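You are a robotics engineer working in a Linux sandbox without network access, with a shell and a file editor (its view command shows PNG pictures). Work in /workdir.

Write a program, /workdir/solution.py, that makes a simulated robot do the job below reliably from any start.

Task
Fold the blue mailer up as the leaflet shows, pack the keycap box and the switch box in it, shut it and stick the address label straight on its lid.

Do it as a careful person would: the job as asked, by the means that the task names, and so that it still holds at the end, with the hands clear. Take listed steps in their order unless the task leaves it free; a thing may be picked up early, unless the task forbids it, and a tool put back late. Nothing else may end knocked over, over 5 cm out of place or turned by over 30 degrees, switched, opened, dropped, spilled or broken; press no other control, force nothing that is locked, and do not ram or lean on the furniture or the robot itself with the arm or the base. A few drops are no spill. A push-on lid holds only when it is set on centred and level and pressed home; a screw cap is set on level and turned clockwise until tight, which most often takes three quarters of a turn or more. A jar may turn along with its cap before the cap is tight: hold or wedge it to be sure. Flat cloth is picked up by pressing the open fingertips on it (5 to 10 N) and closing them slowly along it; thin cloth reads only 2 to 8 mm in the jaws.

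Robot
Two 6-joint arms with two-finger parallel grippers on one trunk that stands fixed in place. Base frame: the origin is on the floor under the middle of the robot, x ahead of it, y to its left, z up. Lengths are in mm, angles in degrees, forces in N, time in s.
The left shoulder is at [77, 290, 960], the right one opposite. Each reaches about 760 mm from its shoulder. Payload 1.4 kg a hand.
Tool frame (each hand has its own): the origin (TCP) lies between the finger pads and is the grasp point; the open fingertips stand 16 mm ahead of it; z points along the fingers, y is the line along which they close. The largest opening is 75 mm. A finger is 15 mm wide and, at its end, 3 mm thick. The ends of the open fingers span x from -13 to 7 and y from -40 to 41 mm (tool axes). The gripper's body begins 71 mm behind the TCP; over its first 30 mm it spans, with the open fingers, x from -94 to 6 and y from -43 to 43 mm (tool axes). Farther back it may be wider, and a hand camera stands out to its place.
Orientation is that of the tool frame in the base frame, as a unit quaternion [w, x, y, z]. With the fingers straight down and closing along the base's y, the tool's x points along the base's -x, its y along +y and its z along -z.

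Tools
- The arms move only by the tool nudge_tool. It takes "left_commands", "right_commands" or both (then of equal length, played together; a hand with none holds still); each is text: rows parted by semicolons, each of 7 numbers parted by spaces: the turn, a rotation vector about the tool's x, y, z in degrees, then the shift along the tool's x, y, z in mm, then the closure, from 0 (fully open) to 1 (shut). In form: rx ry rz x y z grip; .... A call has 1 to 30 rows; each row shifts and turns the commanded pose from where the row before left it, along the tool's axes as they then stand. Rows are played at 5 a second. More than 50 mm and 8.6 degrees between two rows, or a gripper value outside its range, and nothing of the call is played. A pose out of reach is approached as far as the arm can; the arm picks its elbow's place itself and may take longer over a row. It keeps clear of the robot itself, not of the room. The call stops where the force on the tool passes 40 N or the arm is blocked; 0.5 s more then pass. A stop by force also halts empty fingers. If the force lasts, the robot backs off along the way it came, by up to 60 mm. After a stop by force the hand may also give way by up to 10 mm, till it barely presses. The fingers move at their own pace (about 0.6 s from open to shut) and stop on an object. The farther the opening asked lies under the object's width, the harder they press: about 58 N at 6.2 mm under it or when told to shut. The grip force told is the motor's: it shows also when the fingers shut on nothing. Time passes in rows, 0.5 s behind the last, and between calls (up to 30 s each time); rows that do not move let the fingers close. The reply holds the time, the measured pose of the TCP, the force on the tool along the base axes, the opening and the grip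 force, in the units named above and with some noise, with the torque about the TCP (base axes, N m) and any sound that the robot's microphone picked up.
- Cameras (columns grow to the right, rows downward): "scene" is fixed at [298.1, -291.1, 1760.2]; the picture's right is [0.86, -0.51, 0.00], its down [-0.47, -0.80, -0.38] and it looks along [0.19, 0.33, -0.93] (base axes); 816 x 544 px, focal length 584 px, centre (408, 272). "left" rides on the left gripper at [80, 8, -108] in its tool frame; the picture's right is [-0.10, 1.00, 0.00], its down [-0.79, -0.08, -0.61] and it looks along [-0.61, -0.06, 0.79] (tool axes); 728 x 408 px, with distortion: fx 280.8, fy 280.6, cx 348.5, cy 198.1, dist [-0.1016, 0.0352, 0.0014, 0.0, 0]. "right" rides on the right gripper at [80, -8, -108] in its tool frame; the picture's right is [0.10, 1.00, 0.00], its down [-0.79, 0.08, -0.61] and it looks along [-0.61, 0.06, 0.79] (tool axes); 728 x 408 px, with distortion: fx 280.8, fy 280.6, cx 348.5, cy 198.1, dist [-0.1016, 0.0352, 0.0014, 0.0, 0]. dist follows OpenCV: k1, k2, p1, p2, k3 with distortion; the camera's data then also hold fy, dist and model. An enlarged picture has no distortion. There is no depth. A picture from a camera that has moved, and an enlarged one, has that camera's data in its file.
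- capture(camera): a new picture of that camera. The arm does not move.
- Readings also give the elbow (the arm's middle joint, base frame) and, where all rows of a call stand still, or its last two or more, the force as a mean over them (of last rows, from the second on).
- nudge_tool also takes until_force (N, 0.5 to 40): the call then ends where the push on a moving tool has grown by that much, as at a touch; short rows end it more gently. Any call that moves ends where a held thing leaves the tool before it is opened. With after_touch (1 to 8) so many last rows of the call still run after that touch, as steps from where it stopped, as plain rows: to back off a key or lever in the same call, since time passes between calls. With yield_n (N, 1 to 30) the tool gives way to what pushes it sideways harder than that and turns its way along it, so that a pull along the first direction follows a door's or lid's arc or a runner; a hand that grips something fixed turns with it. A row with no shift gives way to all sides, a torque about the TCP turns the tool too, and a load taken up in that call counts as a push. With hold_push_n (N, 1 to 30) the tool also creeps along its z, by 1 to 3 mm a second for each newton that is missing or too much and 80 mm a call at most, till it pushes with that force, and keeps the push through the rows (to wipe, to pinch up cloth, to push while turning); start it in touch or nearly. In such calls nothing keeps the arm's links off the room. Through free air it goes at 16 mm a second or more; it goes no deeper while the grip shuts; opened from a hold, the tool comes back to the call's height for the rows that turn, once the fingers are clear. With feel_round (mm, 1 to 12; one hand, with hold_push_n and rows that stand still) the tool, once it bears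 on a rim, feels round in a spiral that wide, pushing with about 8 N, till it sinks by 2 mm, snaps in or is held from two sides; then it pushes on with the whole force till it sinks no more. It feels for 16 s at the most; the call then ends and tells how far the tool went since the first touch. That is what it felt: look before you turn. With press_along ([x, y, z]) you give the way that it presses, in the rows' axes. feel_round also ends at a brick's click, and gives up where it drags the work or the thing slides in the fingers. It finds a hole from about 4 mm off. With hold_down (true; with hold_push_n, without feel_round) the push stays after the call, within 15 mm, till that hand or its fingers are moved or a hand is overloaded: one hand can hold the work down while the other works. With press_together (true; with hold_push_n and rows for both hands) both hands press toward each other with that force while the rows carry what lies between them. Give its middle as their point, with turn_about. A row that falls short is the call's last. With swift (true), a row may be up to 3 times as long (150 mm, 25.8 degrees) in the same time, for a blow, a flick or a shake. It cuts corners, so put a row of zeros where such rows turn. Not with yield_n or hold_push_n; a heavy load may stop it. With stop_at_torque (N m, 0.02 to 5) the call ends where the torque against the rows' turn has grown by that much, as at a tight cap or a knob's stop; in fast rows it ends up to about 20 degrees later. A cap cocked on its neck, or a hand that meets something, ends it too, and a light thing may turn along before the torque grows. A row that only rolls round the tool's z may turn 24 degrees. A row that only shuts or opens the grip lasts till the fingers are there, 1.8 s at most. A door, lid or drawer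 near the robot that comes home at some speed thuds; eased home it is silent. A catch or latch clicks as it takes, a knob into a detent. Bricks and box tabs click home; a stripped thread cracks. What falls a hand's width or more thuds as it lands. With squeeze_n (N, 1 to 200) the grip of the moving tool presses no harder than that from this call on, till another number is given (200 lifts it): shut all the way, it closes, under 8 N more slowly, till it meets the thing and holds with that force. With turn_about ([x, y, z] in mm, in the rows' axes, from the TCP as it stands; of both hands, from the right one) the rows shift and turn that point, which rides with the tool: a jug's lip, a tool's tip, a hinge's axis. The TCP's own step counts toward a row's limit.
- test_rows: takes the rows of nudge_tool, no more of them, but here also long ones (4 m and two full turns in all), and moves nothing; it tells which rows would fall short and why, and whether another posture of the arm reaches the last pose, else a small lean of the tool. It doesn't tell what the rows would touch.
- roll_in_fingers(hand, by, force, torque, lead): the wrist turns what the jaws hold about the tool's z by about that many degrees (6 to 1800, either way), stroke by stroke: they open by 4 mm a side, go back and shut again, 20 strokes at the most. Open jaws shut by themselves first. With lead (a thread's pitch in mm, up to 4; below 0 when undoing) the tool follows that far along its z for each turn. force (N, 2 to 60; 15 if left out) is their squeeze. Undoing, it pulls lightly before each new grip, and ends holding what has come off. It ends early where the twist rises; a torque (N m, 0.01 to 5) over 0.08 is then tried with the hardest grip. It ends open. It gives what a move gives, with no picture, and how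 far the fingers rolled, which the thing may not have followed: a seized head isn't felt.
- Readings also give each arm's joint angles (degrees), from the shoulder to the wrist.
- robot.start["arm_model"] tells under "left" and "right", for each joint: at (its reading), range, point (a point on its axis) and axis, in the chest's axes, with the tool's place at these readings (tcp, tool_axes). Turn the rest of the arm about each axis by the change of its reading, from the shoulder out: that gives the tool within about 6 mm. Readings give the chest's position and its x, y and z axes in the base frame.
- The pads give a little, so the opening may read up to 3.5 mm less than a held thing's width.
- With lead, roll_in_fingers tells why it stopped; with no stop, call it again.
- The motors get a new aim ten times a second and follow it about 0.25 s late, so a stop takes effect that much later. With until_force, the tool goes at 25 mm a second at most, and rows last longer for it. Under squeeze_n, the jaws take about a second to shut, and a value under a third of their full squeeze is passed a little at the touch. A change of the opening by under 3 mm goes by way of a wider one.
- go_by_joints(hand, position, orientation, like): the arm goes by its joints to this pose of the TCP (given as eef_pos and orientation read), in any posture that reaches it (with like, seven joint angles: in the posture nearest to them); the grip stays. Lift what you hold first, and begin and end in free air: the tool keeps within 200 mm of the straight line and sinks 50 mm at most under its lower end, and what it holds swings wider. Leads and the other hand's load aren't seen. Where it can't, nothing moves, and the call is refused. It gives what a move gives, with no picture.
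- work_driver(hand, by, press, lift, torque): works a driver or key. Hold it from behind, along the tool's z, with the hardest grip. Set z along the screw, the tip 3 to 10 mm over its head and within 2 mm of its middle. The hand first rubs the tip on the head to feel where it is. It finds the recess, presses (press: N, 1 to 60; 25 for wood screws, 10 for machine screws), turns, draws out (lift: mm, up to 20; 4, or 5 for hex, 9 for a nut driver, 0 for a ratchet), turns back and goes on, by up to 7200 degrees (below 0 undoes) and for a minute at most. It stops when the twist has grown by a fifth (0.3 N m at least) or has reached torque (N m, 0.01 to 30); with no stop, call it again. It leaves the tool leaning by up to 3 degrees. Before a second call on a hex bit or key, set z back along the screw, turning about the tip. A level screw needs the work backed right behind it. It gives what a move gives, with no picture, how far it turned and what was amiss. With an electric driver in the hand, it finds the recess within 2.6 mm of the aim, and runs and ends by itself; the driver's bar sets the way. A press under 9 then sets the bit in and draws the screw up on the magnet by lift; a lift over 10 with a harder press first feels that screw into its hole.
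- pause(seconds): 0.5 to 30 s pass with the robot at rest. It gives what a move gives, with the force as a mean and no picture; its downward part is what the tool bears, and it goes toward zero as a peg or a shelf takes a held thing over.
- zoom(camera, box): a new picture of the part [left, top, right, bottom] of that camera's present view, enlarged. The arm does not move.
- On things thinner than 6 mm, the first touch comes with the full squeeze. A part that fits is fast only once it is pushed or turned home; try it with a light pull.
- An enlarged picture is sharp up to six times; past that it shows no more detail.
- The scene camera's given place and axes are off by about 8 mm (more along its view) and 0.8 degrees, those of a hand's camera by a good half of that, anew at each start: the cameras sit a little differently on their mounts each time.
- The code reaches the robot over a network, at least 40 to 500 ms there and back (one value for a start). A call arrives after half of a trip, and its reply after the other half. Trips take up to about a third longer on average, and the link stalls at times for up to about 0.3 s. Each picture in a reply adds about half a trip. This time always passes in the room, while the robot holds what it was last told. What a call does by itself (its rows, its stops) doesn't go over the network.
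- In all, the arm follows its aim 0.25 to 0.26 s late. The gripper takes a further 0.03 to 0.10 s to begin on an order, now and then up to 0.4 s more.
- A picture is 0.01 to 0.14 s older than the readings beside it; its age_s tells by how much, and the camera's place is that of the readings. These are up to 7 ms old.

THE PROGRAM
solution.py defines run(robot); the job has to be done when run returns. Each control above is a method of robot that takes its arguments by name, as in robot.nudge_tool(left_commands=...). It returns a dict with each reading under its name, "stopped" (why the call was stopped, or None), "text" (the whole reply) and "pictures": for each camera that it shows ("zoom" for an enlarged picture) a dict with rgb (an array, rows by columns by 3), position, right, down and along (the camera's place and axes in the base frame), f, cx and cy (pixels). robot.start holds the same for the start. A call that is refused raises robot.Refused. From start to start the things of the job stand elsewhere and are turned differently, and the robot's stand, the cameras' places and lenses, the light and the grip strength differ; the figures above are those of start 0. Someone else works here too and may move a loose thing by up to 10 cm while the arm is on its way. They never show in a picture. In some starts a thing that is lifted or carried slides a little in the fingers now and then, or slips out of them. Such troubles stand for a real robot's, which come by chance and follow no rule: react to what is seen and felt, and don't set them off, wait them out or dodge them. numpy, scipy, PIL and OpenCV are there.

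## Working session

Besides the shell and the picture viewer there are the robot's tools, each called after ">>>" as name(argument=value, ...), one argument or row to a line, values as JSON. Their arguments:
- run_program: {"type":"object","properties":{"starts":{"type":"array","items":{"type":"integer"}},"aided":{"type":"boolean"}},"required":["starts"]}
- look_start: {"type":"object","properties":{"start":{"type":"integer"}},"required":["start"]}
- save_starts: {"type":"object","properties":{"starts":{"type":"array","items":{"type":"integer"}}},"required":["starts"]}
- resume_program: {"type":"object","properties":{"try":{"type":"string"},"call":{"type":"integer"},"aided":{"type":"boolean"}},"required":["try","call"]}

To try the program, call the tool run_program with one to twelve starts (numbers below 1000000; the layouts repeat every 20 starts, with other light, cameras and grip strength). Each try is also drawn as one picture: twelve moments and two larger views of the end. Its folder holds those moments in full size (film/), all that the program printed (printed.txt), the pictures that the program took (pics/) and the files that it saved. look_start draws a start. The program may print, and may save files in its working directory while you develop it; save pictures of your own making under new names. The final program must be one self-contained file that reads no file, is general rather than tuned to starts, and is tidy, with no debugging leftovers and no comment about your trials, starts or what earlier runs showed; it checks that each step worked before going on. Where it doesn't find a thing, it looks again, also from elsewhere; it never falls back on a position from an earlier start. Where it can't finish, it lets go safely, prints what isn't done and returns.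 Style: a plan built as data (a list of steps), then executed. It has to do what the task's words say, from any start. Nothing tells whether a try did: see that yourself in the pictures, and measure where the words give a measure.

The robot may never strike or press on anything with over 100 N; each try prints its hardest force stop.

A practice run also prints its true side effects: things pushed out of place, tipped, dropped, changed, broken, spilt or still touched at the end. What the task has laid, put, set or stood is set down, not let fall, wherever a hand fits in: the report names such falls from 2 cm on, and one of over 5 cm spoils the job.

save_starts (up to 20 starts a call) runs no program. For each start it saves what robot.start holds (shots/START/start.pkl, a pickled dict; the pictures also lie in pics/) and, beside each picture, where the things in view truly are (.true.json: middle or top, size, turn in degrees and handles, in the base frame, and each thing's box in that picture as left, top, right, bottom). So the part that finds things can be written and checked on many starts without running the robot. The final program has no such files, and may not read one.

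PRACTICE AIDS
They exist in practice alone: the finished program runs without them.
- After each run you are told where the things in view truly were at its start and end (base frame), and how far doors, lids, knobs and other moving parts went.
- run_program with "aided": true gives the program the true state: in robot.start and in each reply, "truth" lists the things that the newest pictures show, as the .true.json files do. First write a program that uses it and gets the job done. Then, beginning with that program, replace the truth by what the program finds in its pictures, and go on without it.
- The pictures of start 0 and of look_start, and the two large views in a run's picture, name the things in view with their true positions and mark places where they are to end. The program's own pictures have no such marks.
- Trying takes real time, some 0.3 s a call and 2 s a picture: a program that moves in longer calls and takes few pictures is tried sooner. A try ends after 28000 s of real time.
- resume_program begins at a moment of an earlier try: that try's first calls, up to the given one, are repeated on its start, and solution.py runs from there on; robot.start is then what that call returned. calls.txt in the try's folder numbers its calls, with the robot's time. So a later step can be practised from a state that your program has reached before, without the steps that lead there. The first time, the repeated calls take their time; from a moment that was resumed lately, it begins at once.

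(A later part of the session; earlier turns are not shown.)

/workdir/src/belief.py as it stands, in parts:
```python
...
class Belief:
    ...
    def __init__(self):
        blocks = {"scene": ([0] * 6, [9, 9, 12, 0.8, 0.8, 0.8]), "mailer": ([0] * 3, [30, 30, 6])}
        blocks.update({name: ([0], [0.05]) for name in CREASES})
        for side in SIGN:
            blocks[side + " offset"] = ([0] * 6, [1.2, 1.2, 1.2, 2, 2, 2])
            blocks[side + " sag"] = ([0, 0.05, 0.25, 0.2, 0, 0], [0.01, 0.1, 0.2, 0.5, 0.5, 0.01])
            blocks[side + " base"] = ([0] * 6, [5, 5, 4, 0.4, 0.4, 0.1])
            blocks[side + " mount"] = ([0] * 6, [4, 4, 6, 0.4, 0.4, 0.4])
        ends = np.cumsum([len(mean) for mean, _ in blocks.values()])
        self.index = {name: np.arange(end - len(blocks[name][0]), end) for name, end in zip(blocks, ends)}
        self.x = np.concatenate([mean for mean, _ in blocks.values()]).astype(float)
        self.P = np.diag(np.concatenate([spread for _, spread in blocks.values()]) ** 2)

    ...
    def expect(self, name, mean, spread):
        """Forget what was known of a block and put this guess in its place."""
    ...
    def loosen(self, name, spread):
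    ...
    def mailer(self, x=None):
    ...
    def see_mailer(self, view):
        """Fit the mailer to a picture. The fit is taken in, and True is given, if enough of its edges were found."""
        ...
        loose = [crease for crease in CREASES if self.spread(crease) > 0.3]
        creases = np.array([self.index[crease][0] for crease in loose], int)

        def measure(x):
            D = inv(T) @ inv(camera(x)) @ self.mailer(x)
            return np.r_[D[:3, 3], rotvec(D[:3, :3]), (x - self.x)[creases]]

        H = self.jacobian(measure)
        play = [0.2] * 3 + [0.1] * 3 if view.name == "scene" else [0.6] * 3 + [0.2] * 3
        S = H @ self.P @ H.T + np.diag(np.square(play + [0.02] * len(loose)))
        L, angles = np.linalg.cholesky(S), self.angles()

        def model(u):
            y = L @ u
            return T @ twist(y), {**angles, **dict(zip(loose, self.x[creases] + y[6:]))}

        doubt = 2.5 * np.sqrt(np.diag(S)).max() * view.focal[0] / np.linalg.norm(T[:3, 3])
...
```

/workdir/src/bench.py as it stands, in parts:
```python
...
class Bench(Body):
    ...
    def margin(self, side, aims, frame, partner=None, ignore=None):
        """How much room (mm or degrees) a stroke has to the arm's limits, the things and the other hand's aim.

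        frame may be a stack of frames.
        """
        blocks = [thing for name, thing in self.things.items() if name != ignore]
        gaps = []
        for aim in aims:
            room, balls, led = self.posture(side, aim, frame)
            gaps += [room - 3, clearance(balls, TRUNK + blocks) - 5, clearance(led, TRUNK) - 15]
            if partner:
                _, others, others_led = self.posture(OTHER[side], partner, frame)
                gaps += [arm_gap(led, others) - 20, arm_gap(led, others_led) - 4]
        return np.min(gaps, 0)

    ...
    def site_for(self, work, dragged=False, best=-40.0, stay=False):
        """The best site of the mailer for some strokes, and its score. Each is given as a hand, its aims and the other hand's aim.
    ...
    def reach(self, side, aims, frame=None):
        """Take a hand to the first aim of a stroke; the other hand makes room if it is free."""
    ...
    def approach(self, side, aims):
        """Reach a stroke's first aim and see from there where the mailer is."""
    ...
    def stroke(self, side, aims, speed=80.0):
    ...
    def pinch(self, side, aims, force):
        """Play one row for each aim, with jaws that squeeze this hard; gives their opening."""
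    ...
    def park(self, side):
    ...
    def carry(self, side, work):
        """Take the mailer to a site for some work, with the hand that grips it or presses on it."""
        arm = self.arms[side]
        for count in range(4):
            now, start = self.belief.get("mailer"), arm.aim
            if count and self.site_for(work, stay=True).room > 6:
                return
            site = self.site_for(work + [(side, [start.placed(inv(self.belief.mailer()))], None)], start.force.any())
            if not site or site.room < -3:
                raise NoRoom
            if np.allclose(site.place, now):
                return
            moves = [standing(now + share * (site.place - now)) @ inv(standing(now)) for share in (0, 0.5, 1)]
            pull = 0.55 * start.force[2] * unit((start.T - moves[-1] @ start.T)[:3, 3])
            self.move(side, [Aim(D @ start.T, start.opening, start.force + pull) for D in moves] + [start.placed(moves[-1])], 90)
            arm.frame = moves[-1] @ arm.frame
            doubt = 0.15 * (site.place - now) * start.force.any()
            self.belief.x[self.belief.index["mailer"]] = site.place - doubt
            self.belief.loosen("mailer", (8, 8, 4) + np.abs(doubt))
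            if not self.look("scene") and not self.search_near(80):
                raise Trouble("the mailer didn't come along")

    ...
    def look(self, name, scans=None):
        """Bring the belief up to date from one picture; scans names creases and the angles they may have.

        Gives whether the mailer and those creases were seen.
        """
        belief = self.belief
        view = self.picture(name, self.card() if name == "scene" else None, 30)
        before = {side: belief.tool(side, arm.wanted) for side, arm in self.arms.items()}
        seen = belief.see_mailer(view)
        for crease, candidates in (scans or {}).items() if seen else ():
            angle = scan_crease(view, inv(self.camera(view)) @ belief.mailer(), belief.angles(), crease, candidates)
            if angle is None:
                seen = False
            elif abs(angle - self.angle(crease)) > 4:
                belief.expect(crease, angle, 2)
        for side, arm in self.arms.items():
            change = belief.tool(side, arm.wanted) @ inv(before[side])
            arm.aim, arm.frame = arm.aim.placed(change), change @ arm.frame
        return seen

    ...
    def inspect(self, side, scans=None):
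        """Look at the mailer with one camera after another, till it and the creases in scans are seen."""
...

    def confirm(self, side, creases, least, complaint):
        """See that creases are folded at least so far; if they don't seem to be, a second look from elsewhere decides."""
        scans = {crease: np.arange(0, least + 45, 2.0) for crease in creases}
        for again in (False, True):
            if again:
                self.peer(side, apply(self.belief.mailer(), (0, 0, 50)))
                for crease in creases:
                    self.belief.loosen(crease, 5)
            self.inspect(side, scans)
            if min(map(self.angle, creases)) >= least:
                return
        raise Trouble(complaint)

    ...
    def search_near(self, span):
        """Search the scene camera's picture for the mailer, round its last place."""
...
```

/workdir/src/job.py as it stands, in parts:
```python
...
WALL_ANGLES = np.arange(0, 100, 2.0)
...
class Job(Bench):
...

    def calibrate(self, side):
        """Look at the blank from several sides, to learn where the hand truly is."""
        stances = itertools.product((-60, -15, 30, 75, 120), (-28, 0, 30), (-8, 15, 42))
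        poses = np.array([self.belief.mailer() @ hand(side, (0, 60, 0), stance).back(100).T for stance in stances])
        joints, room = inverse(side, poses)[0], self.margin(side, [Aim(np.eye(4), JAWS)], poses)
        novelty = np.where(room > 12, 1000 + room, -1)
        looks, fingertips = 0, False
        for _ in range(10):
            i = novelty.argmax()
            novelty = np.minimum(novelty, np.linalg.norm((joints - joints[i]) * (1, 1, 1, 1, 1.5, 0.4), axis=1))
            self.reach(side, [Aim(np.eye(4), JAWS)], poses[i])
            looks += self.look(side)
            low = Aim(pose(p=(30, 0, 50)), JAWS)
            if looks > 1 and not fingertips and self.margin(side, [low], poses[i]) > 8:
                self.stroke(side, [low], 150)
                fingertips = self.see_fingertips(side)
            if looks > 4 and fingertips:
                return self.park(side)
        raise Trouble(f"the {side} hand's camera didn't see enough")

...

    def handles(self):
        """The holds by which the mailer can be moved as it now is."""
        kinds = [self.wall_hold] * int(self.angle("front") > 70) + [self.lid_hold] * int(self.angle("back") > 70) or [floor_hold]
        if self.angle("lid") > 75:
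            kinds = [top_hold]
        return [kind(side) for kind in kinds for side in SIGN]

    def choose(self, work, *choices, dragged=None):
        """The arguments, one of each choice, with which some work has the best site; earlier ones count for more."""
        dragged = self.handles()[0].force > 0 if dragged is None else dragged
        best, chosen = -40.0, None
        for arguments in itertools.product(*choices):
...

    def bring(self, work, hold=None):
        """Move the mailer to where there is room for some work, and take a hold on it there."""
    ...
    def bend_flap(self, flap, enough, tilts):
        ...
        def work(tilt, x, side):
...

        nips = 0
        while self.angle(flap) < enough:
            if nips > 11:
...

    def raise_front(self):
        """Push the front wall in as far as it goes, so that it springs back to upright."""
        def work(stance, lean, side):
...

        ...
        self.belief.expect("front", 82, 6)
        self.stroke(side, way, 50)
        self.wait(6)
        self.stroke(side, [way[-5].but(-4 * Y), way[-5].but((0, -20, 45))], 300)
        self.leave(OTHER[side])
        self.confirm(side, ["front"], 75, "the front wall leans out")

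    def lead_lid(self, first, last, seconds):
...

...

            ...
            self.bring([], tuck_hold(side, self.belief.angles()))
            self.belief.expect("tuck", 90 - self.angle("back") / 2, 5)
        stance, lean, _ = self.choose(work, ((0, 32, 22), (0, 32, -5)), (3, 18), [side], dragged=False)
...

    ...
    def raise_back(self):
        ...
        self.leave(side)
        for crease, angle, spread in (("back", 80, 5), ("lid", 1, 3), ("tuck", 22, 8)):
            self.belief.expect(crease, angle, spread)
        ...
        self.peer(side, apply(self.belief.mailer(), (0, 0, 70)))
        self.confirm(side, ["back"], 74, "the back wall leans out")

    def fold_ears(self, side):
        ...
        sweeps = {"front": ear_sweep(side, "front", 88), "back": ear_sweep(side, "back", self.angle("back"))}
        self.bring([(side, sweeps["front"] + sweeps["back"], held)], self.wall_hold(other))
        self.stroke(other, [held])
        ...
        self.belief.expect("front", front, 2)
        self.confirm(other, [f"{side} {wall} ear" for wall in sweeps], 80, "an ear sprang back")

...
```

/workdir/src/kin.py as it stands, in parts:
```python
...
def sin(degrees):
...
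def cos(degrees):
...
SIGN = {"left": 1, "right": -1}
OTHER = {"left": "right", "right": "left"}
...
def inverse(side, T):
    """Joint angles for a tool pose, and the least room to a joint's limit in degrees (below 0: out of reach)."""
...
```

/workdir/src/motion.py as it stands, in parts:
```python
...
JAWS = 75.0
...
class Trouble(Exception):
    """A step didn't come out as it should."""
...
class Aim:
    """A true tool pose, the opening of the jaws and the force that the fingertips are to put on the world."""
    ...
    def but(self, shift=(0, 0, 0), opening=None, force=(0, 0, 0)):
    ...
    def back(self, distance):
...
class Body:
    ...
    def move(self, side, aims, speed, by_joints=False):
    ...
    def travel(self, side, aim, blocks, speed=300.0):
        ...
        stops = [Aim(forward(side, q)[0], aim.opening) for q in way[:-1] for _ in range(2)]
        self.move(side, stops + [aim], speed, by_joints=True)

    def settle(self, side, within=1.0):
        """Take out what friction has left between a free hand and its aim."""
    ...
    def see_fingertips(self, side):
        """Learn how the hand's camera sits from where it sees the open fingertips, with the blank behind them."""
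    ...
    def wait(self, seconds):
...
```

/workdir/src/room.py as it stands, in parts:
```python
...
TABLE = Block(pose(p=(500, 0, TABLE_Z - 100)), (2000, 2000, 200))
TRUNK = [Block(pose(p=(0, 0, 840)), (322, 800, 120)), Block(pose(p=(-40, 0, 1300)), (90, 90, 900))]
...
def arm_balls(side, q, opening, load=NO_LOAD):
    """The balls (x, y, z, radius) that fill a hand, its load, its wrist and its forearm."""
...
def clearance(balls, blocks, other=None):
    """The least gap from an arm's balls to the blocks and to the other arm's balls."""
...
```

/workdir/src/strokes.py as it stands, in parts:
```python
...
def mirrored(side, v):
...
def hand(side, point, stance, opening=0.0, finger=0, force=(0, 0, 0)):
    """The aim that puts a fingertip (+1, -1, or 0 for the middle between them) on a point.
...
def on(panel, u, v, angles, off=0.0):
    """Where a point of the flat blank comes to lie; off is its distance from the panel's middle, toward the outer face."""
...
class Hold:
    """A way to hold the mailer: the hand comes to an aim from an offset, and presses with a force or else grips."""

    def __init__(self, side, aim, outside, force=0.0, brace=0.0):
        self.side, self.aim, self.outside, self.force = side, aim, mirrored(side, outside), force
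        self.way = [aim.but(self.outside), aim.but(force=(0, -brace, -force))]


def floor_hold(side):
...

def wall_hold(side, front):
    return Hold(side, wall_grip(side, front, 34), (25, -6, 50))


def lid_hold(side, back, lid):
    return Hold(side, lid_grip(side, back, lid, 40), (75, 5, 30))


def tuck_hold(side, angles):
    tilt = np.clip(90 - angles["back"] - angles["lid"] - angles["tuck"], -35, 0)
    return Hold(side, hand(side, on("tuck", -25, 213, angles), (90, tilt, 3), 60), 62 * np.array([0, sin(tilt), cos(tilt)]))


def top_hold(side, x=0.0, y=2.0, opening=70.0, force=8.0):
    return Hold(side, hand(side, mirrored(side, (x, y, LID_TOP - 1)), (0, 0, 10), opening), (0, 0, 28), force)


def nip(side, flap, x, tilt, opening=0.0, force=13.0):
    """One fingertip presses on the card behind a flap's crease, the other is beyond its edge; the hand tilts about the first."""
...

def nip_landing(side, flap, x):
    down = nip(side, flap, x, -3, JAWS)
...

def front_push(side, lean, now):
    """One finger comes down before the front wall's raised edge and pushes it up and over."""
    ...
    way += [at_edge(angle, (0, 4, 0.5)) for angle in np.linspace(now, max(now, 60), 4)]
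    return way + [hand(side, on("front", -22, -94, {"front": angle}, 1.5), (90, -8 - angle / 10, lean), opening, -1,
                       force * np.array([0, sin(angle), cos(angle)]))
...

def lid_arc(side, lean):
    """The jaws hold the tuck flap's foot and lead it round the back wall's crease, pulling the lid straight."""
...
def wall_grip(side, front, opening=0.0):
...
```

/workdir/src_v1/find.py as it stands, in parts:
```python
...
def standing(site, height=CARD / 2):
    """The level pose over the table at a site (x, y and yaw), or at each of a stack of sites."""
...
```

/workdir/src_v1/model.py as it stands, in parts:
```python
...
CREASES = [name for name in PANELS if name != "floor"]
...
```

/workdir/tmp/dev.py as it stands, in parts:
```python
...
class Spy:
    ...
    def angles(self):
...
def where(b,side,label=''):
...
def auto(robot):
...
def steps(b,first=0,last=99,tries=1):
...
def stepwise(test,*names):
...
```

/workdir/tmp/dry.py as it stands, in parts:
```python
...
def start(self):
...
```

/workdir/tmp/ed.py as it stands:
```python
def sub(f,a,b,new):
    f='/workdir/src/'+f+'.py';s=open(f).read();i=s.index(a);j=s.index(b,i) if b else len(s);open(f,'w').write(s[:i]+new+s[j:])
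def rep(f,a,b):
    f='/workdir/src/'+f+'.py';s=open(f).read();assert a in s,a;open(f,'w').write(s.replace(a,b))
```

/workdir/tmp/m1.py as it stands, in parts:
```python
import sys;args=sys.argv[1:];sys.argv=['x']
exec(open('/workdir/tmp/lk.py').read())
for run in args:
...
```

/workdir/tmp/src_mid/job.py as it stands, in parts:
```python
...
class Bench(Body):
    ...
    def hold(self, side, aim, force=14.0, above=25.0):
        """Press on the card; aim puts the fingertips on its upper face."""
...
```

```bash
cd /workdir && cat src/vision.py src/find.py | head -330
```

```text
# ---------------------------------------------------------------- pictures

WOOD = np.array([140.0, 120.0, 90.0])    # pictures are balanced so that the table has this colour


class View:
    """A picture with its lens; points are given in the camera's own frame."""

    def __init__(self, name, picture, q=None, gain=1.0):
        self.name, self.q = name, q
        self.rgb = (np.asarray(picture["rgb"]) * gain).astype(np.float32)
        self.told = pose(Rotation.from_matrix(np.c_[picture["right"], picture["down"], picture["along"]]).as_matrix(),
                         picture["position"])
        self.focal = np.array([picture["f"], picture.get("fy", picture["f"])])
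        self.centre = np.array([picture["cx"], picture["cy"]]) - 0.5
        self.dist = np.asarray(picture.get("dist", np.zeros(5)), float)
        self.size = np.array(self.rgb.shape[1::-1])
        self.open = np.ones(self.rgb.shape[:2], np.uint8)

    def project(self, points):
        points = np.asarray(points, float)
        xy = np.clip(points[..., :2] / np.maximum(points[..., 2:], 1.0), -3, 3)
        x, y = xy[..., 0], xy[..., 1]
        k1, k2, p1, p2, k3 = self.dist
        r2 = np.minimum(x * x + y * y, 3.5)
        radial = 1 + r2 * (k1 + r2 * (k2 + r2 * k3))
        bent = np.stack([x * radial + 2 * p1 * x * y + p2 * (r2 + 2 * x * x),
                         y * radial + 2 * p2 * x * y + p1 * (r2 + 2 * y * y)], -1)
        return bent * self.focal + self.centre

    def sample(self, pixels, image=None):
        pixels = pixels.astype(np.float32)
        return cv2.remap(self.rgb if image is None else image, pixels[..., 0], pixels[..., 1], cv2.INTER_LINEAR)

    def shows(self, pixels):
        return self.sample(pixels, self.open) > 0

    def cover(self, middles, radii):
        """Mark what lies behind these balls as hidden."""
        ahead = middles[:, 2] > radii + 20
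        for pixel, radius in zip(self.project(middles[ahead]), radii[ahead] * self.focal[0] / middles[ahead, 2]):
            cv2.circle(self.open, (int(pixel[0]), int(pixel[1])), int(radius) + 1, 0, -1)


def chroma(rgb):
    """Logarithms of blue over red and of blue over green."""
    logs = np.log(rgb + 4.0)
    return logs[..., 2] - logs[..., 0], logs[..., 2] - logs[..., 1]


def is_blue(rgb):
    over_red, over_green = chroma(rgb)
    return (over_red > 0.42) & (over_green > 0.17)


def is_wood(rgb):
    over_red, over_green = chroma(rgb)
    return (over_red < -0.2) & (over_red > -1.0) & (over_green < -0.13) & (over_green - over_red < 0.4)


def is_teal(rgb):
    over_red, over_green = chroma(rgb)
    return (over_red - over_green > 0.4) & (over_green < 0.17) & (over_green > -0.3)


def is_orange(rgb):
    over_red, over_green = chroma(rgb)
    return (over_green - over_red > 0.38) & (over_red < -0.8)


def is_white(rgb):
    return (np.abs(chroma(rgb)[0]) < 0.25) & (rgb[..., 2] > 1.15 * WOOD[2])


def face_depths(eye, rays, poses):
    """For each panel, the multiple of each ray at which it meets the panel's near face; inf where it misses."""
    depths = []
    for number, P in enumerate(poses.values()):
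        start, along = (eye - P[:3, 3]) @ P[:3, :3], rays @ P[:3, :3]
        depth = (np.sign(start[2]) * CARD / 2 - start[2]) / (along[..., 2] + 1e-9)
        depths.append(np.where((depth > 0) & (panel_at(start + depth[..., None] * along) == number), depth, np.inf))
    return np.array(depths)


def outline_points(view, T, angles, parts=tuple(PANELS)):
    """The edge samples at which the camera should see blue card end, against the table or a cut edge.

    Gives their indices among the parts' samples, their pixels and the normals that point away from the blue.
    """
    poses, eye = panel_poses(angles), inv(T)[:3, 3]
    points = np.concatenate([apply(poses[name], EDGES[name][0]) for name in parts])
    tangents = np.concatenate([EDGES[name][1] @ poses[name][:3, :3].T for name in parts])
    cut = np.concatenate([EDGES[name][2] for name in parts])
    owner = np.repeat([list(PANELS).index(name) for name in parts], [len(EDGES[name][2]) for name in parts])
    rays = points - eye
    distance = np.linalg.norm(rays, axis=1)
    pixel = np.maximum(distance / view.focal[0], 0.3)
    across = np.cross(tangents, rays)
    square = np.linalg.norm(across, axis=1) / distance
    across /= (square * distance + 1e-9)[:, None]
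    thickness = np.repeat(points[1::2] - points[::2], 2, axis=0)
    to_twin = (thickness * across).sum(1) * np.tile([1, -1], len(points) // 2)
    across *= np.where(to_twin < 0, -1, 1)[:, None]
    cut_shows = cut & ((np.cross(tangents, thickness) * rays).sum(1) < 0)

    depths = face_depths(eye, rays + np.array([-5, -2, 2, 5])[:, None, None] * pixel[:, None] * across, poses)
    blue = np.isfinite(depths).any(0)
    depths[owner, :, np.arange(len(points))] = np.inf
    hidden = (1 - depths.min((0, 1))) * distance > 5
    on_cut = cut_shows & blue[:2].all(0) & ((np.abs(to_twin) > 3 * pixel) | ~blue[2:].any(0))
    on_rim = ~cut_shows & ~blue[:2].any(0) & (blue[3] | ~cut)

    here = view.project(apply(T, points))
    keep = np.flatnonzero((on_cut | on_rim) & ~hidden & (square > 0.3) & view.shows(here[None])[0])
    normals = view.project(apply(T, (points + across * np.where(on_cut, 1, -1)[:, None])[keep])) - here[keep]
    return keep, here[keep], normals / (np.linalg.norm(normals, axis=1, keepdims=True) + 1e-9)


def find_edges(view, pixels, normals, reach):
    """How far along each normal the nearest step from blue to brown lies; nan where there is none."""
    if not len(pixels):
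        return np.zeros(0)
    steps = np.arange(-reach - 4, reach + 4.1, 0.5)
    line = pixels[:, None] + steps[:, None] * normals[:, None]
    line = sum(view.sample(line + aside * normals[:, None, ::-1] * (1, -1)) for aside in (-3, 0, 3)) / 3
    blue, brown, red = is_blue(line), chroma(line)[0] < -0.18, line[..., 0]
    count = len(steps) - 16

    def part(values, shift):
        return values[:, 8 + shift:8 + shift + count]

    low, mid, high = (part(red, shift + 2) - part(red, shift - 2) for shift in (-1, 0, 1))
    good = ((part(blue, -8) | part(blue, -5)) & (part(brown, 8) | part(brown, 5) | part(brown, 3)) & (mid >= low) & (mid > high)
            & (mid > 0.3 * (part(red, 7) - part(red, -7))) & (mid > 8))
    shifts = steps[8:8 + count] + 0.25 * (high - low) / np.maximum(2 * mid - low - high, 1e-3)
    best = np.where(good, np.abs(shifts), np.inf).argmin(1)
    rows = np.arange(len(pixels))
    return np.where(good[rows, best], shifts[rows, best], np.nan)


def fit_outline(view, model, count, reaches):
    """Fit so many parameters with standard normal priors, so that the model's edges meet the picture's.

    model(x) gives the mailer's pose in the camera and the creases' angles.
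    Gives x, its covariance, and for each edge sample whether it fits.
    """
    x, queue = np.zeros(count), [reach for reach in reaches for _ in range(5)]
    while queue:
        reach = queue.pop(0)
        chosen, pixels, normals = outline_points(view, *model(x))
        targets = pixels + find_edges(view, pixels, normals, reach)[:, None] * normals

        def misses(x):
            T, angles = model(x)
            points = np.concatenate([apply(T @ P, EDGES[name][0]) for name, P in panel_poses(angles).items()])
            return np.nan_to_num(((view.project(points[chosen]) - targets) * normals).sum(1), nan=1e3)

        miss = misses(x)
        J = np.stack([(misses(x + 0.01 * e) - miss) / 0.01 for e in np.eye(count)], 1)
        dx = np.zeros(count)
        for scale in np.array([1, 0.7, 0.5, 0.4, 0.35, 0.35]) * reach:
            weight = 1 / (1 + ((miss + J @ dx) / scale) ** 2) ** 2 / (1.4 * scale) ** 2
            H = J.T @ (J * weight[:, None]) + np.eye(count)
            dx = -np.linalg.solve(H, J.T @ (weight * miss) + x)
        x = x + dx
        if np.abs(J @ dx).max(initial=0) < 0.1 * reach:
            queue = [shorter for shorter in queue if shorter < reach]
    return x, np.linalg.inv(H), np.abs(misses(x)) < 2


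def scan_crease(view, T, angles, crease, candidates):
    """The candidate angle of a crease that explains most of the picture's edges; None if its panel shows at none."""
    scale = view.focal[0] / np.linalg.norm(T[:3, 3])
    own = np.concatenate([[name == crease or name.endswith(crease + " ear")] * len(EDGES[name][0]) for name in PANELS])
    scores, counts = [], []
    for angle in candidates:
        chosen, pixels, normals = outline_points(view, T, {**angles, crease: angle})
        found = np.isfinite(find_edges(view, pixels, normals, max(2, round(1.5 * scale))))
        crowding = np.maximum(1 - cdist(pixels[found], pixels[found]) / (6 * scale), 0).sum(1)
        scores.append((1 / crowding).sum() - 0.4 * (~found).sum())
        counts.append((found & own[chosen]).sum())
    best = ndimage.convolve1d(scores, (0.2, 0.6, 0.2)).argmax()
    return candidates[best] if counts[best] >= 4 else None


def twist(x):
    """A small pose from a shift and a rotation vector."""
    return pose(rot(x[3:6]), x[:3])


# ---------------------------------------------------------------- finding things

BOXES = {"keycap box": ((46, 86, 17), is_teal), "switch box": ((42, 76, 17), is_orange)}
LABEL = (56, 80)
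FEEDER = (120, 118, 75)
LABEL_TO_FEEDER = 43.0
WORKSPACE = (440.0, 10.0, -90.0)
TABLE_Z = 740.0


def standing(site, height=CARD / 2):
    """The level pose over the table at a site (x, y and yaw), or at each of a stack of sites."""
    site = np.asarray(site, float)
    return pose(Rotation.from_rotvec(np.radians(site * Z)).as_matrix(), site * (1, 1, 0) + (TABLE_Z + height) * Z)


def site_of(T):
    return np.array([T[0, 3], T[1, 3], np.degrees(np.arctan2(T[1, 0], T[0, 0]))])


def rectangle(width, depth, y=0.0, z=0.0):
    return np.array([(-1, -1, 0), (1, -1, 0), (1, 1, 0), (-1, 1, 0)]) * (width / 2, depth / 2, 0) + (0, y, z)


def cuboid(size):
    """The corners of a box that hangs below its frame's origin."""
    return np.r_[rectangle(*size[:2]), rectangle(*size[:2], z=-size[2])]


def plan_view(view, T, half, cell):
    """The picture redrawn on the xy plane of a pose in the camera (rows along y, columns along x), and where it is open."""
    y, x = np.mgrid[-half:half + 1, -half:half + 1] * cell
    points = apply(T, np.stack([x, y, 0 * x], -1))
    pixels = view.project(points)
    pixels[points[..., 2] < 0.45 * np.linalg.norm(points, axis=-1)] = -10
    return view.sample(pixels), view.shows(pixels)


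def white_balance(view):
    """The gains that give the table its standard colour in a camera's pictures."""
    image, shown = plan_view(view, inv(view.told) @ standing(WORKSPACE), 55, 5.0)
    wood = image[shown & is_wood(image)]
    return WOOD / np.median(wood, 0) if len(wood) > 100 else np.ones(3)


def search(view, camera, guess, evidence, shapes, span, turns, cell, rim, ground=None):
    """Slide and turn a thing in the plane of a guessed pose till it best matches the picture.

    evidence(rgb) is above 0 on the thing and below 0 off it; it is weighed on the shapes and on a rim or ground round them.
    Gives the pose and the match, which is 1 at best.
    """
    eye = apply(inv(guess), camera[:3, 3])

    def seen(shape, turn):
        points = shape @ rot((0, 0, turn)).T
        return (eye + (points - eye) * eye[2] / (eye[2] - points[:, 2:]))[:, :2] / cell

    everything = np.concatenate(shapes + ([] if ground is None else [ground]))
    width, slack = int(rim / cell + 0.5), int(span / cell)
    size = int(max(np.abs(seen(everything, turn)).max() for turn in turns)) + width + 1
    image, shown = plan_view(view, inv(camera) @ guess, size + slack, cell)
    weights = (evidence(image) * shown).astype(np.float32)
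    best = (-np.inf,)
    for turn in turns:
        inside = np.zeros((2 * size + 1, 2 * size + 1), np.float32)
        for shape in shapes:
            cv2.fillConvexPoly(inside, cv2.convexHull(np.int32((seen(shape, turn) + size) * 16)), 1.0, shift=4)
        around = cv2.dilate(inside, np.ones((2 * width + 1, 2 * width + 1)))
        if ground is not None:
            cv2.fillConvexPoly(around, np.int32(seen(ground, turn) + size), 1.0)
        around = np.maximum(around - inside, 0)
        match = cv2.matchTemplate(weights, (inside / inside.sum() - around / around.sum()) / 2, cv2.TM_CCORR)
        row, column = np.unravel_index(match.argmax(), match.shape)
        best = max(best, (match.max(), (column - slack) * cell, (row - slack) * cell, turn))
    return guess @ pose(rot((0, 0, best[3])), (best[1], best[2], 0)), best[0]


def refine(view, camera, guess, evidence, shapes):
    return search(view, camera, guess, evidence, shapes, 10, np.arange(-7, 8), 0.7, 5)


def find_mailer(view, camera, guess, angles, span, turns):
    shapes = [apply(P, EDGES[name][0]) for name, P in panel_poses(angles).items()]
    return search(view, camera, guess, lambda rgb: 1.0 * is_blue(rgb) - is_wood(rgb), shapes, span, turns, 5.0, 15)


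def find_box(view, camera, guess, name, span):
    """The pose of a box's top and the match."""
    size, coloured = BOXES[name]

    def evidence(rgb):
        mask = coloured(rgb).astype(np.uint8)
        for contour in cv2.findContours(mask, cv2.RETR_EXTERNAL, cv2.CHAIN_APPROX_SIMPLE)[0]:
            cv2.fillConvexPoly(mask, cv2.convexHull(contour), 1)
        return 2.0 * mask - 1

    rough = search(view, camera, guess, evidence, [cuboid(size)], span, np.arange(-90, 90, 7.5), 3.0, 9)[0]
    return refine(view, camera, rough, evidence, [cuboid(size)])


def find_label(view, camera, guess, span, turns, on_feeder=False):
    """The pose of the label and the match."""
    ground = rectangle(*FEEDER[:2], y=LABEL_TO_FEEDER) if on_feeder else None

    def paper(rgb):
        return np.where(is_white(rgb), 1.0, np.where(is_wood(rgb), -0.5, -1.0))

    def shine(rgb):
        return np.log(cv2.morphologyEx(rgb.min(-1), cv2.MORPH_CLOSE, np.ones((7, 7))) / WOOD[2] + 0.5)

    rough, match = search(view, camera, guess, paper, [rectangle(*LABEL)], span, turns, 3.0, 9, ground)
    return refine(view, camera, rough, lambda rgb: shine(rgb) - 0.5, [rectangle(*LABEL)])[0], match


def find_fingertip(view, near, up):
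    """The pixel of a dark fingertip's apex in front of blue card, near a guess; None if it isn't plain."""
    scale = view.focal[0] / 150
    across = np.array([-up[1], up[0]])
    along, aside = np.arange(-22, 14, 0.1), np.arange(-18, 18, 0.1)
    pixels = near + scale * (along[:, None, None] * up + aside[None, :, None] * across)
    patch = cv2.GaussianBlur(view.sample(pixels), (0, 0), 1.5)
    blueness = patch[..., 2] - patch[..., 0]
    finger = chroma(patch)[0] < 0.62 * np.median(chroma(patch[-100:])[0])
    _, blobs = cv2.connectedComponents(cv2.morphologyEx(finger.astype(np.uint8), cv2.MORPH_OPEN, np.ones((7, 7))))
    roots = blobs[0][blobs[0] > 0]
    if not len(roots) or np.median(blueness[-100:]) < 15:
        return None
    rows, columns = np.nonzero(blobs == np.bincount(roots).argmax())
    end = rows > rows.max() - 15
    if rows.max() > len(along) - 10 or np.ptp(columns[end]) > 50:
        return None
    return pixels[rows.max(), int(round(columns[end].mean()))]
```

```bash
cd /workdir && cp -r src src_v2 && cat > tmp/x.py <<'EOF'
import sys;sys.path.insert(0,'/workdir/tmp')
from ed import *
rep('belief','[1.2, 1.2, 1.2, 2, 2, 2]','[1.5, 1.5, 1.5, 2, 2, 2]')
rep('belief','[5, 5, 4, 0.4, 0.4, 0.1]','[7, 7, 5, 0.6, 0.6, 0.1]')
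rep('belief','[4, 4, 6, 0.4, 0.4, 0.4]','[3, 3, 4.5, 0.35, 0.35, 0.35]')
rep('belief','else [0.6] * 3 + [0.2] * 3','else [0.8] * 3 + [0.2] * 3')
rep('motion','''        self.move(side, stops + [aim], speed, by_joints=True)
''','''        self.move(side, stops + [aim], speed, by_joints=True)
        self.belief.loosen(side + " offset", 0.07)
''')
sub('job','    def calibrate','    def wall_hold','''    def sight_fingertips(self, side):
        """Hold the open fingertips over the blank till the hand's camera sees them plainly."""
        for azimuth, lean, height in itertools.product((90, 60, 120, 20), (-8, 12), (65, 50)):
            aim = hand(side, (0, 60, height), (azimuth, 0, lean), JAWS)
            if self.margin(side, [aim], self.belief.mailer()) > 10:
                self.reach(side, [aim])
                if self.see_fingertips(side):
                    return
                self.look(side)
                self.belief.loosen(side + " mount", (1, 1, 1, 0.1, 0.1, 0.1))
        raise Trouble(f"the {side} hand's camera doesn't see the fingertips")

    def calibrate(self, side):
        """Look at the blank from several sides, to learn where the hand truly is."""
        self.sight_fingertips(side)
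        stances = itertools.product((-60, -15, 30, 75, 120), (-28, 0, 30), (-8, 15, 42))
        poses = np.array([self.belief.mailer() @ hand(side, (0, 60, 0), stance).back(100).T for stance in stances])
        joints, room = inverse(side, poses)[0], self.margin(side, [Aim(np.eye(4), JAWS)], poses)
        novelty = np.where(np.minimum(room, clearance(arm_balls(side, joints, JAWS), [TABLE]) - 15) > 12, 1000.0, -1)
        looks = int(self.look(side))
        for _ in range(10):
            novelty = np.minimum(novelty, np.linalg.norm((joints - self.arms[side].q) * (1, 1, 1, 1, 1.5, 0.4), axis=1))
            self.reach(side, [Aim(np.eye(4), JAWS)], poses[novelty.argmax()])
            looks += self.look(side)
            if looks > 5:
                return self.park(side)
        raise Trouble(f"the {side} hand's camera didn't see enough")

''')
sub('job','    def wall_hold','    def lid_hold','')
sub('job','    def handles','    def choose','''    def handles(self):
        """The holds by which the mailer can be moved as it now is: grips if there is room for one, else fingertips pressed on it."""
        kinds = [wall_hold] * int(self.angle("front") > 70) + [self.lid_hold] * int(self.angle("back") > 70)
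        grips = [kind(side) for kind in kinds for side in SIGN]
        if self.angle("lid") > 75:
            return [top_hold(side) for side in SIGN]
        if self.angle("back") > 70 or any(self.margin(grip.side, grip.way, self.belief.mailer()) > 0 for grip in grips):
            return grips
        return [floor_hold(side) for side in SIGN]

''')
rep('job','self.wall_hold(other)','wall_hold(other)')
rep('strokes','''def wall_hold(side, front):
    return Hold(side, wall_grip(side, front, 34), (25, -6, 50))''','''def wall_hold(side):
    return Hold(side, wall_grip(side, 86, 40), (25, -8, 50))''')
sub('strokes','    return way + [hand(side, on("front", -22, -94','def lid_arc','''    return way + [hand(side, on("front", -22, -96 - 5 * sin(lean), {"front": angle}, 1.5), (90, tilt, lean), opening, -1,
                       force * np.array([0, sin(angle - 20), cos(angle - 20)]))
                  for angle, tilt, opening, force in ((80, -9, 50, 4), (95, -9, 36, 4.5), (115, -15, 24, 4.5),
                                                      (135, -21, 24, 4.5), (155, -24, 24, 5.5))]


''')
rep('job','''        self.stroke(side, way, 50)
        self.wait(6)''','''        self.stroke(side, way[:-4], 50)
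        for aim in way[-4:]:
            self.stroke(side, [aim], 50)
        self.wait(6)''')
rep('job','["front"], 75,','["front"], 75, 96,')
rep('job','["back"], 74,','["back"], 74, 96,')
rep('job','for wall in sweeps], 80,','for wall in sweeps], 80, 120,')
rep('bench','def confirm(self, side, creases, least, complaint)','def confirm(self, side, creases, least, most, complaint)')
rep('bench','np.arange(0, least + 45, 2.0)','np.arange(0, most + 1, 2.0)')
rep('bench','if not self.look("scene") and not self.search_near(80):','if not self.look("scene") and start.force.any() and not self.search_near(80):')
rep('job','90 - self.angle("back") / 2, 5)','max(self.angle("tuck"), 90 - self.angle("back") - self.angle("lid")), 5)')
rep('job','("lid", 1, 3), ("tuck", 22, 8)','("lid", 6, 4), ("tuck", 12, 10)')
rep('bench','clearance(led, TRUNK) - 15]','clearance(led, TRUNK) - 19]')
sub('strokes','def nip_landing','def front_push','''def nip_landing(side, flap, x, slant=-3.0):
    down = nip(side, flap, x, slant, JAWS)
    return [down.but(z * Z) for z in (55, 6, 1)] + [down, down]


def nip_levering(side, flap, x, slant, tilt):
    return [nip(side, flap, x, t) for t in [slant] * 6 + list(np.linspace(slant + 3, tilt, 12)) + [tilt] * 4]


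''')
sub('job','        nips = 0\n','    def raise_front','''        manners = itertools.cycle(((-3, 22), (-1.5, 14), (-3, 12), (-4.5, 22), (-1.5, 30), (0, 20)))
        slant, squeeze = next(manners)
        for count in range(20):
            before = self.angle(flap)
            if before >= enough:
                return
            if not count or self.site_for(work(tilt, x, side), stay=True).room < -3:
                tilt, x, side = self.choose(work, tilts, (25, -25), SIGN)
                self.bring(work(tilt, x, side))
                self.approach(side, nip_landing(side, flap, x))
            landing, levering = nip_landing(side, flap, x, slant), nip_levering(side, flap, x, slant, tilt)
            self.reach(side, landing)
            self.exits[side] = [(0, 0, 0), (0, 0, 55)]
            self.stroke(side, landing, 100)
            opening = min(self.pinch(side, levering, squeeze) + 10, JAWS)
            self.stroke(side, [levering[-1].but(3 * Z, opening), levering[-1].but(15 * Z, opening), landing[0]], 150)
            self.exits[side] = []
            self.belief.loosen(flap, 10)
            self.inspect(side, {flap: WALL_ANGLES})
            if self.angle(flap) < before + 3:
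                slant, squeeze = next(manners)
        raise Trouble("the flap doesn't stay up")

''')
EOF
python3 tmp/x.py && cat > tmp/r.py <<'EOF'

def run(robot):
    b,i=auto(robot);steps(b,i,16)
EOF
./mk tmp/r.py
```

```text
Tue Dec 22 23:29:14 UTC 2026
```

>>> resume_program(
  try="098_start10",
  call=162,
  aided=true,
)

```text
start 10: the program ran to its end; ended at 493 s after 70 calls; force stops 0; side effects: none; picture: runs/102_start10/film.png
truly, at the start (base frame, mm): blue mailer middle [302.0, 50.0, 741.0], turned -88.0 degrees; keycap box middle [575.0, 260.0, 748.0], turned -105.0 degrees; blue mailer inside top [306.0, 50.0, 743.0], turned -88.0 degrees; switch box middle [386.0, -183.0, 748.0], turned -41.0 degrees; address label middle [466.0, -133.0, 815.0], turned -86.0 degrees; blue mailer left back ear middle [377.0, 151.0, 741.0], turned to 0.0 degrees (shut 90.0, open 0.0); blue mailer left wall top middle [298.0, 191.0, 741.0], turned to -0.0 degrees (shut 90.0, open 0.0); blue mailer left outer wall middle [299.0, 159.0, 741.0], turned to -0.0 degrees (shut 90.0, open 0.0); blue mailer left inner wall middle [297.0, 222.0, 741.0], turned to -0.0 degrees (shut 90.0, open 0.0); blue mailer right inner wall middle [307.0, -121.0, 741.0], turned to -0.0 degrees (shut 90.0, open 0.0); blue mailer right wall top middle [306.0, -90.0, 741.0], turned to -0.0 degrees (shut 90.0, open 0.0); label feeder middle [509.0, -130.0, 777.0], turned -86.0 degrees; blue mailer left lid wing middle [456.0, 145.0, 741.0], turned to 0.0 degrees (shut 90.0, open 0.0); blue mailer right outer wall middle [305.0, -59.0, 741.0], turned to -0.0 degrees (shut 90.0, open 0.0); blue mailer right back ear middle [383.0, -46.0, 741.0], turned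 to 0.0 degrees (shut 90.0, open 0.0); blue mailer left front ear middle [222.0, 147.0, 741.0], turned to -0.0 degrees (shut 90.0, open 0.0)
truly, at the end (base frame, mm): blue mailer middle [322.0, 29.0, 765.0], turned -119.0 degrees; keycap box middle [575.0, 260.0, 748.0], turned -105.0 degrees; blue mailer inside top [325.0, 27.0, 764.0], turned -119.0 degrees; switch box middle [386.0, -183.0, 748.0], turned -41.0 degrees; address label middle [466.0, -133.0, 814.0], turned -86.0 degrees; blue mailer left front ear middle [343.0, 103.0, 809.0], turned to 95.1 degrees (shut 90.0, open 0.0); blue mailer front wall middle [288.0, 48.0, 815.0], turned to 75.7 degrees (shut 90.0, open 0.0); blue mailer right lid wing middle [396.0, -115.0, 799.0], turned to 0.7 degrees (shut 90.0, open 0.0); blue mailer lid middle [439.0, -36.0, 799.0], turned to 4.7 degrees (shut 90.0, open 0.0); blue mailer right back ear middle [333.0, -68.0, 774.0], turned to 82.8 degrees (shut 90.0, open 0.0); blue mailer left outer wall middle [375.0, 124.0, 765.0], turned to 0.1 degrees (shut 90.0, open 0.0); blue mailer tuck flap middle [492.0, -66.0, 841.0], turned to 1.1 degrees (shut 90.0, open 0.0); blue mailer left wall top middle [391.0, 152.0, 765.0], turned to 0.1 degrees (shut 90.0, open 0.0); blue mailer left back ear middle [409.0, 68.0, 775.0], turned to 90.8 degrees (shut 90.0, open 0.0); blue mailer back wall middle [383.0, -5.0, 756.0], turned to 56.8 degrees (shut 90.0, open 0.0); blue mailer right front ear middle [270.0, -27.0, 809.0], turned to 95.4 degrees (shut 90.0, open 0.0)
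truly, parts that move: blue mailer left back ear turns from 90 (shut) to 0 (open) degrees: 0 at the start, -1.2 to 157.3 on the way, 90.8 at the end; blue mailer left wall top turns from 90 (shut) to 0 (open) degrees: -0 at the start, -0 to 0.1 on the way, 0.1 at the end; blue mailer left outer wall turns from 90 (shut) to 0 (open) degrees: -0 at the start, -0 to 0.3 on the way, 0.1 at the end; blue mailer left inner wall turns from 90 (shut) to 0 (open) degrees: -0 at the start, -0 to -0 on the way, 0 at the end; blue mailer right inner wall turns from 90 (shut) to 0 (open) degrees: -0 at the start, -0 to -0 on the way, -0 at the end; blue mailer right wall top turns from 90 (shut) to 0 (open) degrees: -0 at the start, -0 to 1.3 on the way, 1.1 at the end; blue mailer left lid wing turns from 90 (shut) to 0 (open) degrees: 0 at the start, 0 to 0.3 on the way, 0.3 at the end; blue mailer right outer wall turns from 90 (shut) to 0 (open) degrees: -0 at the start, -0.7 to 0.9 on the way, 0.4 at the end
```

```bash
cd /workdir && ./show 9
```

```text
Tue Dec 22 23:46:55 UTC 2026
=== runs/102_start10
## 9 fold the left ears in call 162 t 350.4 cpu 1
  165 r 86/162 386,176,-86 err 4,5,1 tuck=13/7
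     right pinch 170 aim 42,-53,30 is 43,-52,30 lag [ 0.2  0.5 -0.6  0.3  0.1 -0. ] w 2.4 F -1,-2,-0
   site 395,85,-94 16
  172 s UNSEEN 98/199 395,85,-94 err 6,-1,0 front=77/86 back=81/77
  175 l UNSEEN 106/234 395,85,-94 err 8,4,0 front=88/89 back=81/77
  180 l UNSEEN 46/141 395,85,-94 err 8,5,0 back=81/77 LFE=90
  185 r 88/148 395,81,-95 err 8,1,-1 front=78/81 back=73/67 LFE=72/95 LBE=60/91
  187 r 186/265 391,83,-94 err 4,3,0 tuck=13/7 LFE=92/95 LBE=90/91
## 10 fold the right ears in call 187 t 400.3 cpu 4
  190 l UNSEEN 91/195 391,83,-94 err 4,3,0 tuck=13/7
     left pinch 195 aim -42,-53,30 is -42,-52,31 lag [ 0.1 -0.4  0.1  0.4 -0.3  0.2] w 2.5 F 2,-2,0
   site 365,190,-71 16
  197 s 165/230 367,190,-72 err 4,4,0 front=81/86 back=69/68
  200 r UNSEEN 110/226 367,190,-72 err 5,2,0 front=88/88
  205 r UNSEEN 57/156 367,190,-72 err 5,1,-1 RFE=90/96
  210 l 108/183 365,192,-71 err 3,3,0 front=82/82 back=66/65 RFE=70/96 RBE=70/83
  212 l UNSEEN 183/292 365,192,-71 err 3,3,-0 tuck=12/7 RFE=70/96 RBE=84/83
  214 s 297/390 365,192,-71 err 3,3,-0 tuck=11/7 LFE=95 RFE=96/96
## 11 fold the left side call 214 t 458.9 cpu 13
  216 l 113/193 365,192,-71 err 3,3,-0 
     left pinch 221 aim -42,-53,30 is -44,-53,29 lag [ 0.3  0.1  0.  -0.   0.1  0.3] w 2.5 F -1,1,0
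   site 335,10,-116 16
  223 s 106/174 338,13,-115 err 5,4,-0 back=65/42 tuck=11/1
  226 r UNSEEN 8/275 338,13,-115 err 16,-16,4 TILT 27 front=82/76 back=65/57 tuck=11/1
     right pinch 231 aim 56,92,101 is 56,92,102 lag [-0.  -0.4 -0.2  0.2  0.1 -0.2] w 0.0 F 2,0,-2
TROUBLE 11 Trouble("the right hand didn't get hold of the card") ['fold_side:self.bring([(side, under + roll[::2] + [', 'bring:self.take_hold(hold)', 'take_hold:raise Trouble(f"the {side} hand didn\'t
  232 peek failed 338,13,-115 err 16,-16,4 TILT 27 front=82/76 back=65/57 tuck=11/1
```

View /workdir/runs/102_start10/film.png

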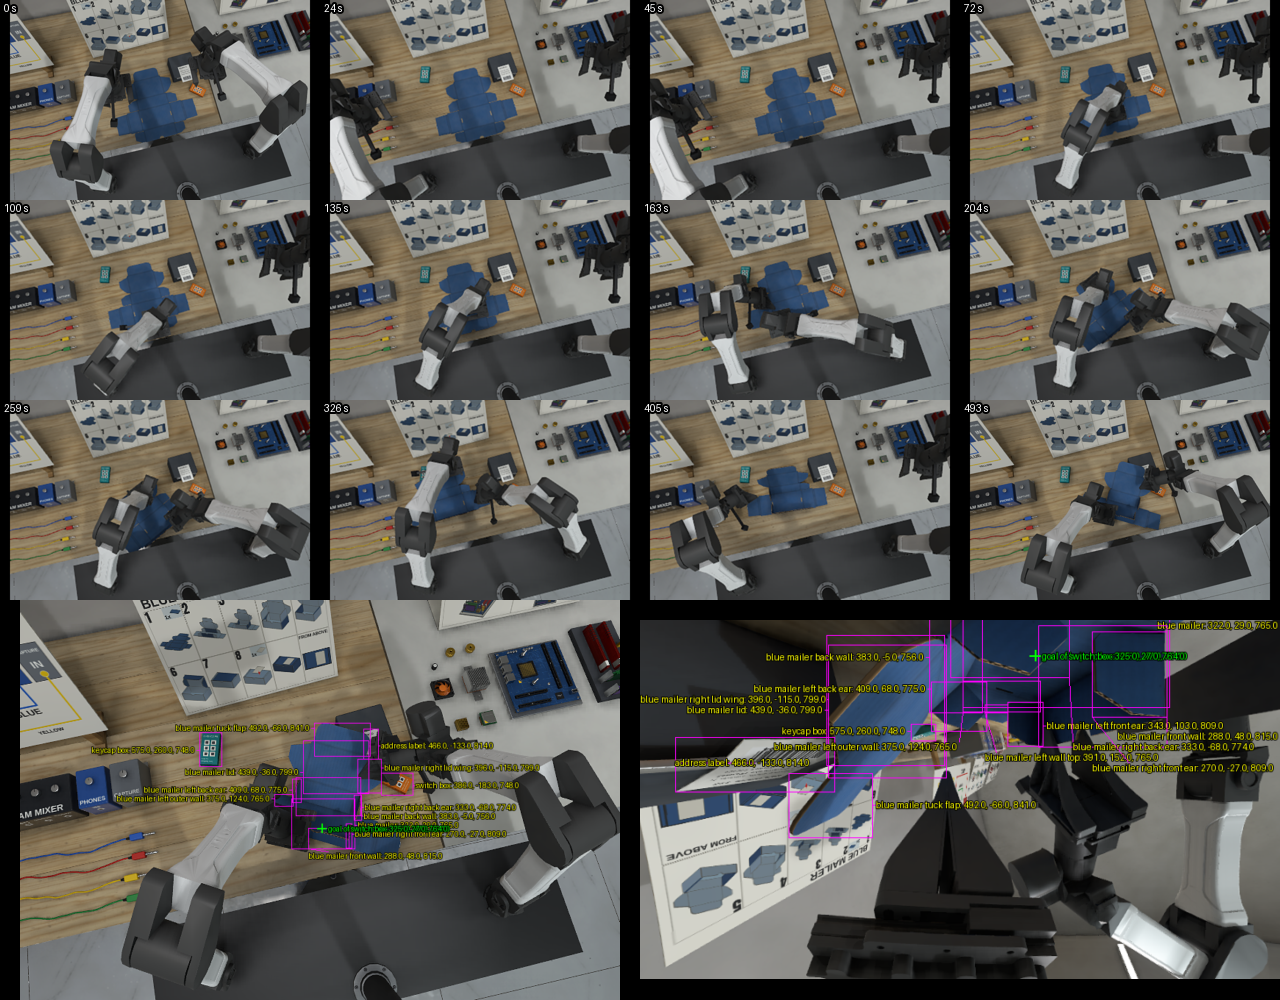

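```bash
cd /workdir && FIT=1 C=3 W=600 python3 tmp/lk.py 102_10:172,175,185,187,212,223
```

```text
(no output)
```

View /workdir/tmp/a.png

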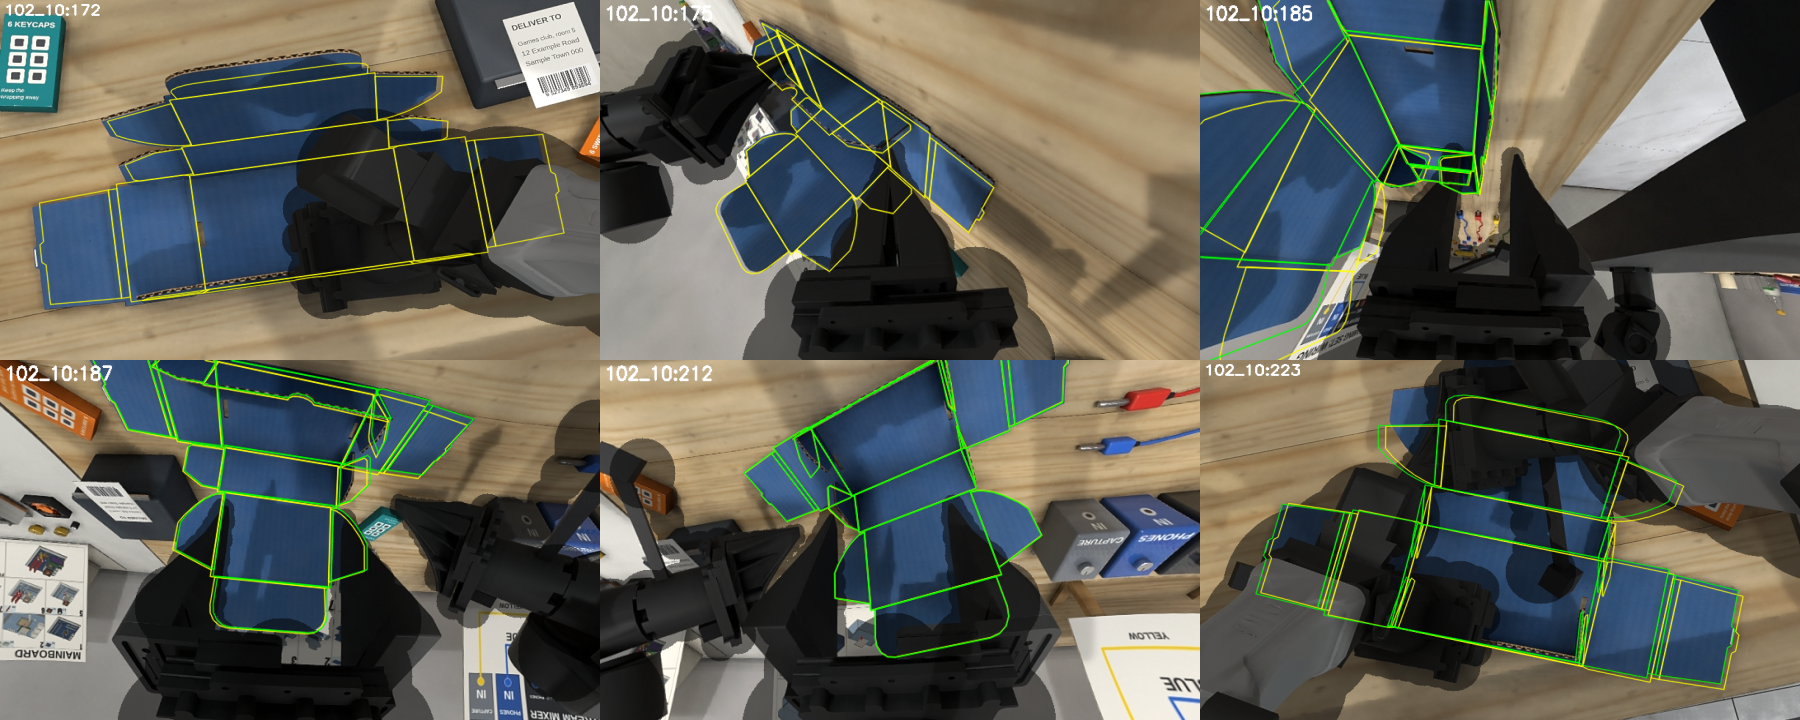

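```bash
cd /workdir && cat > tmp/x.py <<'EOF'
import sys;sys.path.insert(0,'/workdir/tmp')
from ed import *
rep('bench','''            moves = [standing(now + share''','''            if not self.exits[OTHER[side]]:
                self.park(OTHER[side])
            moves = [standing(now + share''')
rep('bench','''        seen = belief.see_mailer(view)
''','''        for crease in CREASES:
            belief.loosen(crease, 1.5 * (abs(self.angle(crease)) > 1))
        seen = belief.see_mailer(view)
''')
rep('strokes','''    def __init__(self, side, aim, outside, force=0.0, brace=0.0):
        self.side, self.aim, self.outside, self.force = side, aim, mirrored(side, outside), force
''','''    def __init__(self, side, aim, outside, force=0.0, brace=0.0, bends=()):
        self.side, self.aim, self.outside, self.force, self.bends = side, aim, mirrored(side, outside), force, dict(bends)
''')
rep('strokes','''and presses with a force or else grips."""''','''and presses with a force or else grips.

    bends: the angles that the grip gives to creases.
    """''')
rep('strokes','(25, -8, 50))','(25, -8, 50), bends={"front": 86})')
sub('strokes','def tuck_hold','def top_hold','''def tuck_hold(side, angles):
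    upright = 90 - angles["back"] - angles["lid"]
    tilt = np.clip(upright - angles["tuck"], -35, 0)
    return Hold(side, hand(side, on("tuck", -25, 213, angles), (90, tilt, 3), 60), 62 * np.array([0, sin(tilt), cos(tilt)]),
                bends={"tuck": upright - tilt})


''')
rep('job','''            self.belief.expect("tuck", max(self.angle("tuck"), 90 - self.angle("back") - self.angle("lid")), 5)
''','')
rep('bench','''didn't get hold of the card")
''','''didn't get hold of the card")
        for crease, angle in hold.bends.items():
            self.belief.expect(crease, angle, 5)
''')
EOF
python3 tmp/x.py && cat > tmp/r.py <<'EOF'

def run(robot):
    b,i=auto(robot)
    b.belief.expect('left front ear',0,0.05)
    stepwise(lambda side,aims,speed: side=='left' and b.angle('left front ear')>50,'front','back','left back ear','lid','left wing')
    steps(b,i,i)
EOF
./mk tmp/r.py
```

```text
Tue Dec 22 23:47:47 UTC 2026
```

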